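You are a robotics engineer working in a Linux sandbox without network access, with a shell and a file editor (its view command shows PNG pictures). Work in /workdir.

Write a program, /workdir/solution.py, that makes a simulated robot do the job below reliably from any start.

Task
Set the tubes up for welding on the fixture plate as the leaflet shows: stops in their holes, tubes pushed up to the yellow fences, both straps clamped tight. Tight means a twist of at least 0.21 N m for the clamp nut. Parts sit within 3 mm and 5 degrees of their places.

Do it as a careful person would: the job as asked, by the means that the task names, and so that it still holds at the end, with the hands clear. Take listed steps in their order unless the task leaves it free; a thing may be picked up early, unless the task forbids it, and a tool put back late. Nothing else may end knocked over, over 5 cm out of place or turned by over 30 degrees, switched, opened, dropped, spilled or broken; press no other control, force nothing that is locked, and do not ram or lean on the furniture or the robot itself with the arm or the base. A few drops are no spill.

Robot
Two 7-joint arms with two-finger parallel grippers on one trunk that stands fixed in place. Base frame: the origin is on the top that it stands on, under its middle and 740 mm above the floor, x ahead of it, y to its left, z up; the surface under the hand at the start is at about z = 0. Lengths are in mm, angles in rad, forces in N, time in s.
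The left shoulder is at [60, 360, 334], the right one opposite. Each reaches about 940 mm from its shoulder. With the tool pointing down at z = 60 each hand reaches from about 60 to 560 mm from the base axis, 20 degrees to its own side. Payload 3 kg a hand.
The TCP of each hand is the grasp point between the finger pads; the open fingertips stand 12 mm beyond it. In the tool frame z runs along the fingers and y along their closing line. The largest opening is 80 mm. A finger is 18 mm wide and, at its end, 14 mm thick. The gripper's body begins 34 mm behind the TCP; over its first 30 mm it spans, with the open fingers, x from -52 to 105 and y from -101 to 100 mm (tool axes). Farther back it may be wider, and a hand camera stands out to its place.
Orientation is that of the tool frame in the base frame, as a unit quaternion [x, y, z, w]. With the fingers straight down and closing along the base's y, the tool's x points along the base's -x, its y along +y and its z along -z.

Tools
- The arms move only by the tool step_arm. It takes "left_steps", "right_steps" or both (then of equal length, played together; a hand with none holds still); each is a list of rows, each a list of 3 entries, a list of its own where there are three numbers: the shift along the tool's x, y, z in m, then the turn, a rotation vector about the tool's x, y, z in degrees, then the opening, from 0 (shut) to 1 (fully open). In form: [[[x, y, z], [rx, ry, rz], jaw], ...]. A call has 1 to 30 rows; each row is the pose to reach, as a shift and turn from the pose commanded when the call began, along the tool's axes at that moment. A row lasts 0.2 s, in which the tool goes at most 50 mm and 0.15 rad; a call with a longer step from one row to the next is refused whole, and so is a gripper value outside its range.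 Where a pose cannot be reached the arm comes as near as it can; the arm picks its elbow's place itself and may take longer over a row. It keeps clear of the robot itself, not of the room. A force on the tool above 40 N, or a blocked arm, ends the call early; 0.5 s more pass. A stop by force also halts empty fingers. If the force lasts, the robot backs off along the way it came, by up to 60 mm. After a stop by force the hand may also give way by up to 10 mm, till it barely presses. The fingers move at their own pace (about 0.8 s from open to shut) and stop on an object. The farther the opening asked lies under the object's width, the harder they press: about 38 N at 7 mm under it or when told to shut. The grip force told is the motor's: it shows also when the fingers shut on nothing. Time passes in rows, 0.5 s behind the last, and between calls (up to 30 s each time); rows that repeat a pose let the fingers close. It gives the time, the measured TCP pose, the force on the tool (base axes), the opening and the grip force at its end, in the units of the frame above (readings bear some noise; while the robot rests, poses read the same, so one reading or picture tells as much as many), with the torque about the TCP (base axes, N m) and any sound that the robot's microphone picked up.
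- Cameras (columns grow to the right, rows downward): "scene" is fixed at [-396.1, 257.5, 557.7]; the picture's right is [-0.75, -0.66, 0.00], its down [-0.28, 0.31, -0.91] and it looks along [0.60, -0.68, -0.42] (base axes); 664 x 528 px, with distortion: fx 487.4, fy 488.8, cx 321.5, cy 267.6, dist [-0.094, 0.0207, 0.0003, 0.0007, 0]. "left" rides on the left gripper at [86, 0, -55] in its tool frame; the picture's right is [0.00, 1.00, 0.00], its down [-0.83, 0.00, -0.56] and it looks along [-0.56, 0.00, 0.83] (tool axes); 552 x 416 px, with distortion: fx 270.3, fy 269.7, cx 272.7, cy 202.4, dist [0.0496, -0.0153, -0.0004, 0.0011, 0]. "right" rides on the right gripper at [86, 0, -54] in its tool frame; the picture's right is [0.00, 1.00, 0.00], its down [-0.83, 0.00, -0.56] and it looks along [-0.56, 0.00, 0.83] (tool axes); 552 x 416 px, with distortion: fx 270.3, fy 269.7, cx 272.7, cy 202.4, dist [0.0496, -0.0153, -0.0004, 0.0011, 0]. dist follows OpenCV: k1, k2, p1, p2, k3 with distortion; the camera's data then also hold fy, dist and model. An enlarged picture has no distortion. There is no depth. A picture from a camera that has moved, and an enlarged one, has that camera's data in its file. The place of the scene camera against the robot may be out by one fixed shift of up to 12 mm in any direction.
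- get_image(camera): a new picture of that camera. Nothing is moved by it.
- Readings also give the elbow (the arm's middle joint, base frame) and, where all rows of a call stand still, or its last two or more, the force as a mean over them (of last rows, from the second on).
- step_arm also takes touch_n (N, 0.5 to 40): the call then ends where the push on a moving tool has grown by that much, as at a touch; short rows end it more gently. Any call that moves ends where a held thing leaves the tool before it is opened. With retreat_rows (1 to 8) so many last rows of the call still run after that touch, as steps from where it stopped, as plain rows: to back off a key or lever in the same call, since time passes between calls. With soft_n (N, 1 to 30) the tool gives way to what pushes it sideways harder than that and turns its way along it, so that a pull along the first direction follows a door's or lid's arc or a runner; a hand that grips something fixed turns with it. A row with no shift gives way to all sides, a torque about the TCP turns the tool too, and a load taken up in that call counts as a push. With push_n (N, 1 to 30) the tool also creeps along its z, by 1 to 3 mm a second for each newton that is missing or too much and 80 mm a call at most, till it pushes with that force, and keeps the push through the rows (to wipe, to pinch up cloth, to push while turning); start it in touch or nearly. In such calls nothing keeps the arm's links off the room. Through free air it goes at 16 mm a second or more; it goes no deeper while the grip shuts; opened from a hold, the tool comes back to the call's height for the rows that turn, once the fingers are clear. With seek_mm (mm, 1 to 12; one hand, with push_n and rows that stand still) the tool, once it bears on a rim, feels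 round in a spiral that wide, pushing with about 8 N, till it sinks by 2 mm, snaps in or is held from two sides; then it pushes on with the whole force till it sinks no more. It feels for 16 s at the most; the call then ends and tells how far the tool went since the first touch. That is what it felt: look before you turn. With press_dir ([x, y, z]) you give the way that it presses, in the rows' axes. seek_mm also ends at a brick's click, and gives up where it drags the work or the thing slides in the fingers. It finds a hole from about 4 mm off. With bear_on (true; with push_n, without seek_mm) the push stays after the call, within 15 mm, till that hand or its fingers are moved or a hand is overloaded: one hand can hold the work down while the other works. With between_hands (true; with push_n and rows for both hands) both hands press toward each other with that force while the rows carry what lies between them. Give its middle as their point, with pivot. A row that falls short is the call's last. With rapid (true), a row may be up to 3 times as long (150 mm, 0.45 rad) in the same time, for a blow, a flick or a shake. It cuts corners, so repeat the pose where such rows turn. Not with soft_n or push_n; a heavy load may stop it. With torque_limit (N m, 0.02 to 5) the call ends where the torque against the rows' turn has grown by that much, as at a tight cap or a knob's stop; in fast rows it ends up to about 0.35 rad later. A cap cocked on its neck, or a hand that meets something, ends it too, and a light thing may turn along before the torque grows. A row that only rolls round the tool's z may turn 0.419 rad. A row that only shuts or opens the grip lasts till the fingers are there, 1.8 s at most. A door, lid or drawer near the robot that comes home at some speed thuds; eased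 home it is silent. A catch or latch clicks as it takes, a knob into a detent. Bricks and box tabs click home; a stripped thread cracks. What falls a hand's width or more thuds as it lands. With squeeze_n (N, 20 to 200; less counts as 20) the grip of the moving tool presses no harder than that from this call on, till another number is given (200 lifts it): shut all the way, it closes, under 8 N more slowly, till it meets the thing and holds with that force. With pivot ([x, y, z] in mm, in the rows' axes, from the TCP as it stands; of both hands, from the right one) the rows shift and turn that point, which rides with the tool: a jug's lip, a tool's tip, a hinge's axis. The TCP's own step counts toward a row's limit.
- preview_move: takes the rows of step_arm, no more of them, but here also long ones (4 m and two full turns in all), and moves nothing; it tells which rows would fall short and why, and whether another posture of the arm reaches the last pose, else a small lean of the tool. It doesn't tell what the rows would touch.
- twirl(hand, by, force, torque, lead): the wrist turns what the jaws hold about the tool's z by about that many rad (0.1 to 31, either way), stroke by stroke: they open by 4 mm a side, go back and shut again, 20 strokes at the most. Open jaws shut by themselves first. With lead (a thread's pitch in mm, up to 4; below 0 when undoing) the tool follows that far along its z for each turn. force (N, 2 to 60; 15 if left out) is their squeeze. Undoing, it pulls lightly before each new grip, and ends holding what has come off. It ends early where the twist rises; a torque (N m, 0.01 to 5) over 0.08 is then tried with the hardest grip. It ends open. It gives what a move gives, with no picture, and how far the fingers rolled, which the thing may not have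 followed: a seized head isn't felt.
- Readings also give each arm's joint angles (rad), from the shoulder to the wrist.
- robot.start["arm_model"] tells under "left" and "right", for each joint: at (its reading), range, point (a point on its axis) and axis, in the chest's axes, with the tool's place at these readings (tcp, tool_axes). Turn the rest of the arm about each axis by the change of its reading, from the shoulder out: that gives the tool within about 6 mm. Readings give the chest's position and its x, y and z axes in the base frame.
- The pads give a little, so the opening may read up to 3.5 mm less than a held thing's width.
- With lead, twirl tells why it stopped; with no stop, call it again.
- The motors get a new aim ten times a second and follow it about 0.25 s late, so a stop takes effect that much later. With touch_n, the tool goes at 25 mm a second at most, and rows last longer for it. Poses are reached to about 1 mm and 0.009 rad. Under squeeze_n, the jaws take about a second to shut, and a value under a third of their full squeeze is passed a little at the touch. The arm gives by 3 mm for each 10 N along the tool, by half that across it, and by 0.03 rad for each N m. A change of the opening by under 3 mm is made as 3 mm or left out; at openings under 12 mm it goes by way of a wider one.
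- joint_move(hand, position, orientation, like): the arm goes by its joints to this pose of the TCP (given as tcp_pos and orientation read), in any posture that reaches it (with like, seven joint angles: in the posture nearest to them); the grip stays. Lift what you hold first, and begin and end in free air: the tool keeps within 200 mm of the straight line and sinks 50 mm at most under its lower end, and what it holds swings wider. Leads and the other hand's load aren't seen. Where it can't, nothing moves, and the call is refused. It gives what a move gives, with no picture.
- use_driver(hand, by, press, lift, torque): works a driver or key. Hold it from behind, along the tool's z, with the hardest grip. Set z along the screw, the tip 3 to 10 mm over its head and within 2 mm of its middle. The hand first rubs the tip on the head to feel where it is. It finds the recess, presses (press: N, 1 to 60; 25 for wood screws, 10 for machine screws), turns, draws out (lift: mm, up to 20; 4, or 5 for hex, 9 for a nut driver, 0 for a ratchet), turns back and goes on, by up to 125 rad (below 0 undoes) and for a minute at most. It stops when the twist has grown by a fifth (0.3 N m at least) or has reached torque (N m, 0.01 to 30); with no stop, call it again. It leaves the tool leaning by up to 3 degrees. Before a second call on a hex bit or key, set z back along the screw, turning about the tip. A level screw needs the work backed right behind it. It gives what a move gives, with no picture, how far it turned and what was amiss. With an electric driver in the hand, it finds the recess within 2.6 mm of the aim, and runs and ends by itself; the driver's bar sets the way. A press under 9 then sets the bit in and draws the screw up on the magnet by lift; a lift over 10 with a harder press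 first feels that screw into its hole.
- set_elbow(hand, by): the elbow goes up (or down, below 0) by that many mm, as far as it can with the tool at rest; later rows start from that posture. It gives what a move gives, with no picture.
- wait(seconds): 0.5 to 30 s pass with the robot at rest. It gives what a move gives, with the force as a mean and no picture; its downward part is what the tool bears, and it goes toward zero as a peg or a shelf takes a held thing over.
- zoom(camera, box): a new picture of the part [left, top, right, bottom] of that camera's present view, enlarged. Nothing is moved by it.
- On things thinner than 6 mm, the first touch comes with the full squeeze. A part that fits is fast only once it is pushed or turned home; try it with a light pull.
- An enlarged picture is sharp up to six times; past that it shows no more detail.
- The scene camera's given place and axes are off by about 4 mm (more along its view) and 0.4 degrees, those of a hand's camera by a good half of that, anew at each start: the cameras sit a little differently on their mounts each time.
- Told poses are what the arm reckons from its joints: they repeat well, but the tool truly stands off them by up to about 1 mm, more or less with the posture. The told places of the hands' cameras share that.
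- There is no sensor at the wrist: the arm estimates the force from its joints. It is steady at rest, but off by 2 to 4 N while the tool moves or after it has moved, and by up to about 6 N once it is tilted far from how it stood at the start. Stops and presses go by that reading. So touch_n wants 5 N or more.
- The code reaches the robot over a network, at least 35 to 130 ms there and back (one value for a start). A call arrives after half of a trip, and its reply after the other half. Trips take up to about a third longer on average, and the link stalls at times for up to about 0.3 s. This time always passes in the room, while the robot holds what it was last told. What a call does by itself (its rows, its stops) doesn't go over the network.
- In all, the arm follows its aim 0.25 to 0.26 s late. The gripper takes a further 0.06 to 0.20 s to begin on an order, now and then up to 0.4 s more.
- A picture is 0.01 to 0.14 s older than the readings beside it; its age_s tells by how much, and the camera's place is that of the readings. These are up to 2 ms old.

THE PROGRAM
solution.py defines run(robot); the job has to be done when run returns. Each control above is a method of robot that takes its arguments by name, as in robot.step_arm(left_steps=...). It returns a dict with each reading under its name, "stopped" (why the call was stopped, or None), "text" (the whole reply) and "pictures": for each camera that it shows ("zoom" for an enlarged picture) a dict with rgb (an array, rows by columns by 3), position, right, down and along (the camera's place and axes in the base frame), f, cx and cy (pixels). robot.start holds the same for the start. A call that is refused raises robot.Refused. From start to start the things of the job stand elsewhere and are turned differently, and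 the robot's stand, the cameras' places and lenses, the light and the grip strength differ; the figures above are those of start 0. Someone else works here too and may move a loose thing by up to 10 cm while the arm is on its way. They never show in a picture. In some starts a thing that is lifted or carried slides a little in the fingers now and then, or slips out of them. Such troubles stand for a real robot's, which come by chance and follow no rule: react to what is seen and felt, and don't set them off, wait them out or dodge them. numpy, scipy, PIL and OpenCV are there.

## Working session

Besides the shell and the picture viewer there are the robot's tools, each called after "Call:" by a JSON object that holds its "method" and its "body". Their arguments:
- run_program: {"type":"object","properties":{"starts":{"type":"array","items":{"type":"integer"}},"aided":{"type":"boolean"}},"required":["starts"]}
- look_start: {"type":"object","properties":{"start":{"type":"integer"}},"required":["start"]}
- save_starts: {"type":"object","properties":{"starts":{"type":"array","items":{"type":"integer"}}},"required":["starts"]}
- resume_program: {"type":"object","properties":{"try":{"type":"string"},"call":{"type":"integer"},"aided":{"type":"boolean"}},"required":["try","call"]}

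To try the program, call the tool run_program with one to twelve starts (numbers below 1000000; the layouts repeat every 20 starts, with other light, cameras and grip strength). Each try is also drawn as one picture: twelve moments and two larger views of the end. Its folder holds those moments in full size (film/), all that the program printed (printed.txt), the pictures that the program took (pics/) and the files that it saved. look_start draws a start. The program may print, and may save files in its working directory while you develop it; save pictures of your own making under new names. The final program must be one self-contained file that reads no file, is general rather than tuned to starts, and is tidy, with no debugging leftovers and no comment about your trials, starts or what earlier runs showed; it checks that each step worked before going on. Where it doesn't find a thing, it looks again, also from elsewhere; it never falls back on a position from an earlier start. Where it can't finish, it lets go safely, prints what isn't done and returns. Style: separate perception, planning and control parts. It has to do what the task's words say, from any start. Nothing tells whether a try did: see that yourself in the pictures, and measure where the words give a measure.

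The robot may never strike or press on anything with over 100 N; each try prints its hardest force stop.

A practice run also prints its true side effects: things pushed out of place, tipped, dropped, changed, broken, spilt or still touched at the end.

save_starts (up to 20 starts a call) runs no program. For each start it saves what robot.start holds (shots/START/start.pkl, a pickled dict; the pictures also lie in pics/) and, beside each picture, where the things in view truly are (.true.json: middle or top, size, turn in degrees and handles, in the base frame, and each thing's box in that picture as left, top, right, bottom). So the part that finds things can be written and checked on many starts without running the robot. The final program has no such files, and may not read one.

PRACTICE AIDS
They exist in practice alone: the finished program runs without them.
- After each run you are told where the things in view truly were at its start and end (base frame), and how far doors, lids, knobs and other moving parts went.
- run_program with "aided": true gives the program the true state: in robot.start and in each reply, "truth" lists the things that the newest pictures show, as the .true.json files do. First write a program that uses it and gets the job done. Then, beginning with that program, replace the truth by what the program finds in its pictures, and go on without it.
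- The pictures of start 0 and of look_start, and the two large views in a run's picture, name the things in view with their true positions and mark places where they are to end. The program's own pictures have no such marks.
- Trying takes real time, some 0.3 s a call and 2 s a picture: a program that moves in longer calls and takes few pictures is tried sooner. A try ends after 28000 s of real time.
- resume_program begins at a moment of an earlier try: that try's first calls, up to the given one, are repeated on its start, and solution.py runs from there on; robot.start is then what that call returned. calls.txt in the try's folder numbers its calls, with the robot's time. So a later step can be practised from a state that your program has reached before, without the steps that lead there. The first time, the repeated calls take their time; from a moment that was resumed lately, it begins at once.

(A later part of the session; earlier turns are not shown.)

```bash
cd /workdir && wc -l src/*.py && cat build.sh
```

```text
    14 src/00_head.py
   136 src/10_geometry.py
   241 src/20_things.py
   168 src/25_arm_model.py
   356 src/30_views.py
   477 src/35_survey.py
   219 src/45_paths.py
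   577 src/50_handling.py
   101 src/60_control.py
   239 src/62_hand.py
   183 src/70_lookout.py
   411 src/80_job.py
  3122 total
#!/bin/bash
# usage: build.sh [extra files appended]
cd /workdir; cat src/*.py "$@" > solution.py; cat src/*.py > core.py; python3 -m py_compile solution.py
```

```bash
cd /workdir && cat src/80_job.py
```

```text
# ======================================================================================
# The job: the leaflet's steps
# ======================================================================================

ATTEMPTS = 7             # at one step
SETBACKS = 40            # in all
ERRANDS = 8              # to get at one part
OVERSHOOT = 1.2          # of a push against a fence

# How far above its place a part may first touch, and from how high it may be let go.
FIRST_TOUCH = {LONG_TUBE: 9, STRAP: 26, NUT: 7}
LAST_DROP = {STOP: SEATED, LONG_TUBE: 8, SHORT_TUBE: 7, STRAP: 5, NUT: SEATED}

STEPS = ([("put_in", STOP, seat) for seat in STOP_SEATS]
         + [("put_in", LONG_TUBE, FAR_TUBE_SEAT), ("push_home", LONG_TUBE, FAR_TUBE_SEAT),
            ("put_in", LONG_TUBE, NEAR_TUBE_SEAT), ("push_back", LONG_TUBE, NEAR_TUBE_SEAT)]
         + [("put_in", SHORT_TUBE, seat) for seat in SHORT_TUBE_SEATS]
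         + [("look_over", LONG_TUBE, NEAR_TUBE_SEAT),
            ("push_home", SHORT_TUBE, SHORT_TUBE_SEATS[0]),
            ("push_home", LONG_TUBE, NEAR_TUBE_SEAT), ("check", LONG_TUBE, NEAR_TUBE_SEAT)]
         + [("put_in", STRAP, seat) for seat in STRAP_SEATS] + [("check", STRAP, STRAP_SEATS[-1])]
         + [(action, NUT, seat) for seat in NUT_SEATS for action in ("put_in", "tighten")]
         + [("check", NUT, NUT_SEATS[-1])])


def drop_points(seat):
    """Where a part may be let go for a seat, as shifts along the plate's axes with costs."""
    if seat is FAR_TUBE_SEAT:
        return [((-21, -9, 0), 0.0)]
    if seat is NEAR_TUBE_SEAT:
        return [((x, -y, 0), y / 50) for x in (20, 28) for y in (9, 50, 80, 110)]
    if seat is SHORT_TUBE_SEATS[0]:
        return [((-0.6, -0.8, z), z / 2) for z in (5.5, 9.5)]
    if seat in SHORT_TUBE_SEATS:
        return [((-0.6, 0, 0), 0.0)]
    if seat in NUT_SEATS:
        return [((0, 0, THREAD_RUN), 0.0)]
    return [((0, 0, 0), 0.0)]


class Job:
    def __init__(self, robot):
        self.robot = robot
        self.hand = Hand(robot)
        self.scene = Scene()
        self.planner = Planner(self.scene)
        self.lookout = Lookout(self.hand, self.planner)

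    # ---- moving one part ----

    def go_to(self, station):
        try:
            self.hand.travel(station, self.scene.solids())
        except Misfit:
            self.planner.failed.append(station.tool)
            raise

    def check_way(self, way, station, part=None):
        """Makes sure that a way which has been shifted is still free and in reach."""
        room = hand_clearance(between(way, 7), station.opening, self.scene.solids(part)).min()
        if room < 0.3:
            raise Misfit("there is less room for the hand than it seemed")
        if not self.hand.reaches(*way):
            self.planner.failed.append(way[-1])
            self.hand.dead_ends.append(self.hand.joints)
            raise Misfit("the arm cannot follow the way")

    def hover_over(self, part, station):
        """Goes to a station and looks again; returns its way, fitted to the part."""
        self.go_to(station)
        planned = part.pose
        try:
            self.lookout.remeasure(part)
        except Trouble:
            self.planner.failed.append(station.tool)
            raise
        motion = part.pose @ planned.inverse()
        if part.kind.is_round and part.is_upright and planned.R[2, 2] > 0.9:
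            motion = Pose(part.pose.p - planned.p)
        if np.trace(motion.R) < 2.9:
            raise Misfit(f"{part} lies otherwise than it seemed")
        way = station.moved(motion)
        self.check_way(way, station, part)
        return way

    def pick(self, transfer):
        part = transfer.part
        way = self.hover_over(part, transfer.pick)
        if self.hand.descend(way) > SEATED:
            self.planner.failed.append(way[-1])
            raise Trouble(f"the fingers met something beside {part}")
        off = self.hand.pose.twist_to(way[-1]) * (1, 0, 1, 0, 1, 0)
        self.hand.grasp(part.kind, Pose().nudged(off) @ transfer.grip.tool.inverse())
        self.scene.parts.remove(part)
        self.hand.withdraw()

    def carry(self, targets, station=None, exactly=True):
        """Brings the held part over one of the targets; returns the way down and the station."""
        hand, scene = self.hand, self.scene
        for _ in range(3):
            station = station or self.planner.placing(hand.held, hand.held.pose.inverse(), targets)
            if station is None:
                break
            try:
                self.go_to(station)
                shift = plate_shift(self.lookout.measure_held(exactly), scene)
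                way = station.moved(station.label.shifted(shift)
                                    @ hand.held.pose.inverse() @ station.tool.inverse())
                self.check_way(way, station)
                return way, station
            except Misfit:
                station = None
        return None

    def lower(self, way):
        """Sets the held part down, and tells whether it is deep enough to be let go."""
        hand, kind = self.hand, self.hand.held.kind
        if kind is STOP:
            hand.peck(way, PIN_LENGTH)
        elif kind is SHORT_TUBE:
            hand.tuck_in(way, *tucking(way[-1], hand.held, self.scene.plate))
        elif hand.descend(way, FIRST_TOUCH[kind]) > LAST_DROP[kind] and kind.bore:
            hand.feel_for_stud()
        hand.check_hold()
        if hand.is_blocked:
            self.planner.failed.append(way[-1])
        return hand.pose.p[2] - way[-1].p[2] <= LAST_DROP[kind]

    def let_go(self, station, rest):
        """Opens the fingers; the part drops to the level of the given pose."""
        kind, pose = self.hand.held.kind, self.hand.release(station.opening)
        level = Rotation.align_vectors([rest.R[:, 2]], [pose.R[:, 2]])[0].as_matrix()
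        self.scene.parts.append(Part(kind, Pose((*pose.p[:2], rest.p[2]), level @ pose.R)))
        return self.scene.parts[-1]

    def set_aside(self, station=None):
        """Lays the held part on the bare bench."""
        carried = station and self.carry([], station, exactly=False)
        carried = carried or first(self.carry(places, exactly=False)
                                   for places in self.planner.resting_places(self.hand.held))
        if not carried:
            raise Trouble(f"the {self.hand.held.kind.name} cannot be set down in this grip")
        way, station = carried
        self.hand.descend(way)
        self.let_go(station, station.label)
        self.hand.withdraw()

    def drag(self, stroke):
        hand, part = self.hand, stroke.part
        way = self.hover_over(part, stroke.station)
        hand.descend(way[:3])
        hand.bear_down(16)
        hand.bear_down(16, way[3])
        hand.way_out = way[4:]
        hand.withdraw()
        part.pose = part.pose.shifted(way[3].p - way[2].p)
        self.lookout.remeasure(part)

    def shove(self, stroke, firmly=True):
        """Pushes a part against something firm, or else creeps up to the stroke's very end."""
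        hand, way = self.hand, stroke.station.way
        self.go_to(stroke.station)
        self.check_way(way, stroke.station, stroke.part)
        if hand.descend(way[:3]) > SEATED:
            self.planner.failed.append(way[2])
            raise Trouble(f"the fingers met something beside {stroke.part}")
        heading = unit(way[3].p - way[2].p)
        hand.way_out = way[4:]
        hand.move(way[3].shifted((OVERSHOOT if firmly else -OVERSHOOT) * heading),
                  step=4, rest=1, touch_n=FIRM_TOUCH)
        if not firmly:
            hand.creep(way[3], heading, 2 * HOLE_PITCH if stroke.station.opening else 0)
        hand.move(hand.commanded.shifted(-3 * heading), step=3)
        hand.withdraw()
        stroke.part.pose = stroke.target

    def rake(self, raking):
        hand, station = self.hand, raking.stroke.station
        self.pick(raking.rake)
        self.go_to(station)
        self.lookout.measure_held(exactly=True)
        start = station.way[2]
        shift = (start @ RAKE_GRIP.tool.inverse())(RAKE_TIP) - (start @ hand.held.pose)(RAKE_TIP)
        way = [pose.shifted(shift) for pose in station.way]
        self.check_way(way, station, raking.part)
        if hand.descend(way[:3]) < 8:
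            hand.way_out = way[4:]
            hand.move(way[3], step=3, rest=2, touch_n=FIRM_TOUCH)
        else:
            self.planner.failed.append(way[2])
        hand.withdraw()
        raking.part.pose = raking.stroke.target
        self.set_aside(raking.rake.place)
        self.lookout.survey()

    def run_errand(self, errand):
        if errand.part.seat:
            self.scene.unseat(errand.part)
        if isinstance(errand, Transfer):
            self.pick(errand)
            self.set_aside(errand.place)
        elif isinstance(errand, Raking):
            self.rake(errand)
        elif errand.is_drag:
            self.drag(errand)
        else:
            self.shove(errand)

    def fetch(self, kind, targets):
        """Picks a part up in a grip that suits the targets, after making room if need be."""
        for _ in range(ERRANDS):
            if kind in (STRAP, NUT) and self.open_steps()[0][1] is not kind:
                raise Misfit("what had to make way goes back first")
            parts = self.scene.loose(kind)
            parts = list(filter(self.scene.is_on_plate, parts)) or parts
            if not parts:
                raise Trouble(f"no loose {kind.name} is to be seen")
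            transfer = self.planner.transfer(parts, targets)
            if transfer:
                self.pick(transfer)
                return transfer.place
            errand = first(map(self.planner.freeing, parts))
            if errand is None:
                break
            self.run_errand(errand)
        raise Trouble(f"no {kind.name} can be gripped")

    # ---- the steps ----

    def put_in(self, kind, seat):
        """Brings a part to its seat, or next to it if it is to be pushed or screwed home."""
        plate = self.scene.plate
        self.make_way(kind, seat)
        targets = [(plate @ seat.shifted(shift), cost) for shift, cost in drop_points(seat)]
        station = self.fetch(kind, targets)
        for _ in range(3 if kind is SHORT_TUBE else 2):
            carried = self.carry(targets, station)
            if not carried:
                raise Trouble(f"the {kind.name} cannot be put in with this grip")
            way, station = carried
            if self.lower(way):
                break
            station = None
        else:
            raise Trouble(f"the {kind.name} does not go down into its place")
        rest = plate @ seat
        if kind is NUT:
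            rest = rest.shifted((THREAD_RUN - self.hand.start_thread(self.scene.furniture)) * UP)
        part = self.let_go(station, rest)
        part.seat = seat
        if kind.is_round:
            part.pose = rest

    def make_way(self, kind, seat):
        """Takes stray parts off the plate, and those that bar the way to a seat."""
        scene = self.scene
        barring = scene.barring(kind, seat)
        if seat in STOP_SEATS[:2] and scene.seated(NEAR_TUBE_SEAT):
            self.push_home(LONG_TUBE, NEAR_TUBE_SEAT)
            if not self.planner.can_seat(kind, seat):
                barring = scene.barring(LONG_TUBE, NEAR_TUBE_SEAT)
        for part in barring:
            scene.unseat(part)
        for _ in range(ERRANDS):
            errand = first(self.planner.freeing(part, 2 * (kind is STRAP or part.kind is LONG_TUBE))
                           for part in sorted(scene.loose(), key=lambda p: p.kind is LONG_TUBE)
                           if part.kind is not kind and scene.is_on_plate(part))
            if errand is None:
                break
            self.run_errand(errand)

    def push_home(self, kind, seat):
        """Pushes a tube up to the left fence and across to its place, till it is seen there."""
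        part, place = self.scene.seated(seat), self.scene.plate @ seat
        for tolerance in (1.1, 1.1, 1.5, 1.9, 2.1, 2.3, 2.6):
            self.lookout.inspect(part)
            along, across, _ = part.pose.R.T @ (place.p - part.pose.p)
            askew = abs(np.sin(part.pose.yaw - place.yaw)) * kind.half[0]
            if kind is LONG_TUBE and abs(along) > tolerance + 0.3:
                stroke = self.planner.shoving(part, 0, along)
            elif abs(across) + askew / 2 > tolerance:
                stroke = self.planner.closing_up(part, across)
            else:
                return
            if stroke:
                (self.drag if stroke.is_drag else self.shove)(stroke)
        raise Trouble(f"{part} does not go home")

    def push_back(self, _, seat):
        """Brings the near tube close to its stops, so that the short ones fit in.

        A push against the stops would lift them out of their holes.
        """
        scene, tube = self.scene, self.scene.seated(seat)
        if all(map(scene.seated, SHORT_TUBE_SEATS)):
            return
        for tolerance in (0.5, 0.5, 0.5, 0.6, 0.6, 0.7, 0.8, 0.9, 1.0):
            self.lookout.inspect(tube)
            along = tube.pose.inverse()(scene.plate(seat.p))[0]
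            if abs(along) > 14:
                stroke = self.planner.shoving(tube, 0, along - 7 * np.sign(along))
            elif scene.gaps_at_stops(tube).max() > tolerance:
                stroke = self.planner.backing(tube)
            else:
                return self.look_over()
            if stroke:
                self.shove(stroke, firmly=False)
        raise Trouble(f"{tube} does not go back to its stops")

    def tighten(self, _, seat):
        """Runs a nut down on its strap, draws it tight and proves it."""
        hand, nut = self.hand, self.scene.seated(seat)
        station = self.planner.turning(nut)
        if station is None:
            raise Trouble(f"there is no room to turn {nut}")
        self.planner.failed.append(station.tool)
        self.go_to(station)
        way = station.moved(Pose(plate_shift(hand.look(), self.scene)))
        self.check_way(way, station, nut)
        height = hand.feel_nut(way)
        hand.set_opening(station.opening)
        if hand.descend([*way[:-1], way[-1].shifted(max(height, 0) * UP)]) > SEATED:
            raise Trouble(f"the fingers met something beside {nut}")
        winder = Winder(hand, way[-1].p, height, self.scene.furniture)
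        try:
            winder.run_down()
        finally:
            nut.pose = (self.scene.plate @ seat).shifted(winder.centre - winder.seat)
        winder.draw_tight()
        winder.prove()
        self.go_to(station)
        if hand.feel_nut(way) > SEATED:
            raise Misfit(f"{nut} is not down on its strap")

    def look_over(self, *_):
        self.lookout.check_fixture()

    def check(self, *_):
        """Measures all parts on the fixture, and opens the steps again for those that are off."""
        scene = self.scene
        self.look_over()
        for part in scene.parts:
            if part.seat is not None and not part.kind.is_round:
                along, across, turn = scene.off_seat(part, part.seat)
                if np.hypot(along, across) > 2.6 or turn > np.radians(4):
                    can_be_lifted = part.kind is STRAP and not any(map(scene.seated, NUT_SEATS))
                    (scene.unseat if can_be_lifted else scene.reopen)(part)
                    raise Misfit(f"{part} is {np.hypot(along, across):.1f} mm and "
                                 f"{np.degrees(turn):.1f} degrees off")

    def open_steps(self):
        return [(action, kind, seat) for action, kind, seat in STEPS
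                if not self.scene.seated(seat)
                or action not in {"put_in", *self.scene.seated(seat).done}]

    def free_hand(self):
        self.hand.withdraw()
        if self.hand.held:
            self.set_aside()

    def recover(self, attempt):
        """After trouble: empties the hand and looks round."""
        for _ in range(3):
            try:
                self.free_hand()
                return self.lookout.survey(attempt)
            except Trouble as trouble:
                print(f"Once more: {trouble}.")
        raise Trouble("the hand cannot get free")

    def work(self):
        """Takes the first open step, till none is left."""
        rest_left_arm(self.robot)
        self.lookout.first_survey()
        setbacks = []
        while self.open_steps():
            action, kind, seat = step = self.open_steps()[0]
            if setbacks.count(step) >= ATTEMPTS or len(setbacks) >= SETBACKS:
                raise Trouble(f"the attempts with the {kind.name} have run out")
            try:
                getattr(self, action)(kind, seat)
                self.hand.withdraw()
                self.scene.seated(seat).done.add(action)
            except Misfit as misfit:
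                print(f"Planning anew: {misfit}.")
                setbacks.append(step)
                if self.hand.held:
                    self.recover(len(setbacks))
            except Trouble as trouble:
                print(f"Looking again: {trouble}.")
                setbacks.append(step)
                self.recover(len(setbacks))

    def run(self):
        try:
            self.work()
            print("The tubes are set up and both straps are clamped.")
        except Trouble as trouble:
            print(f"The job is not finished: {trouble}.")
            print("Not done: " + ", ".join(f"{action.replace('_', ' ')} ({kind.name})"
                                           for action, kind, _ in self.open_steps()) + ".")
            try:
                self.free_hand()
            except Trouble as further:
                print(f"The hand stays as it is: {further}.")


def run(robot):
    Job(robot).run()
```

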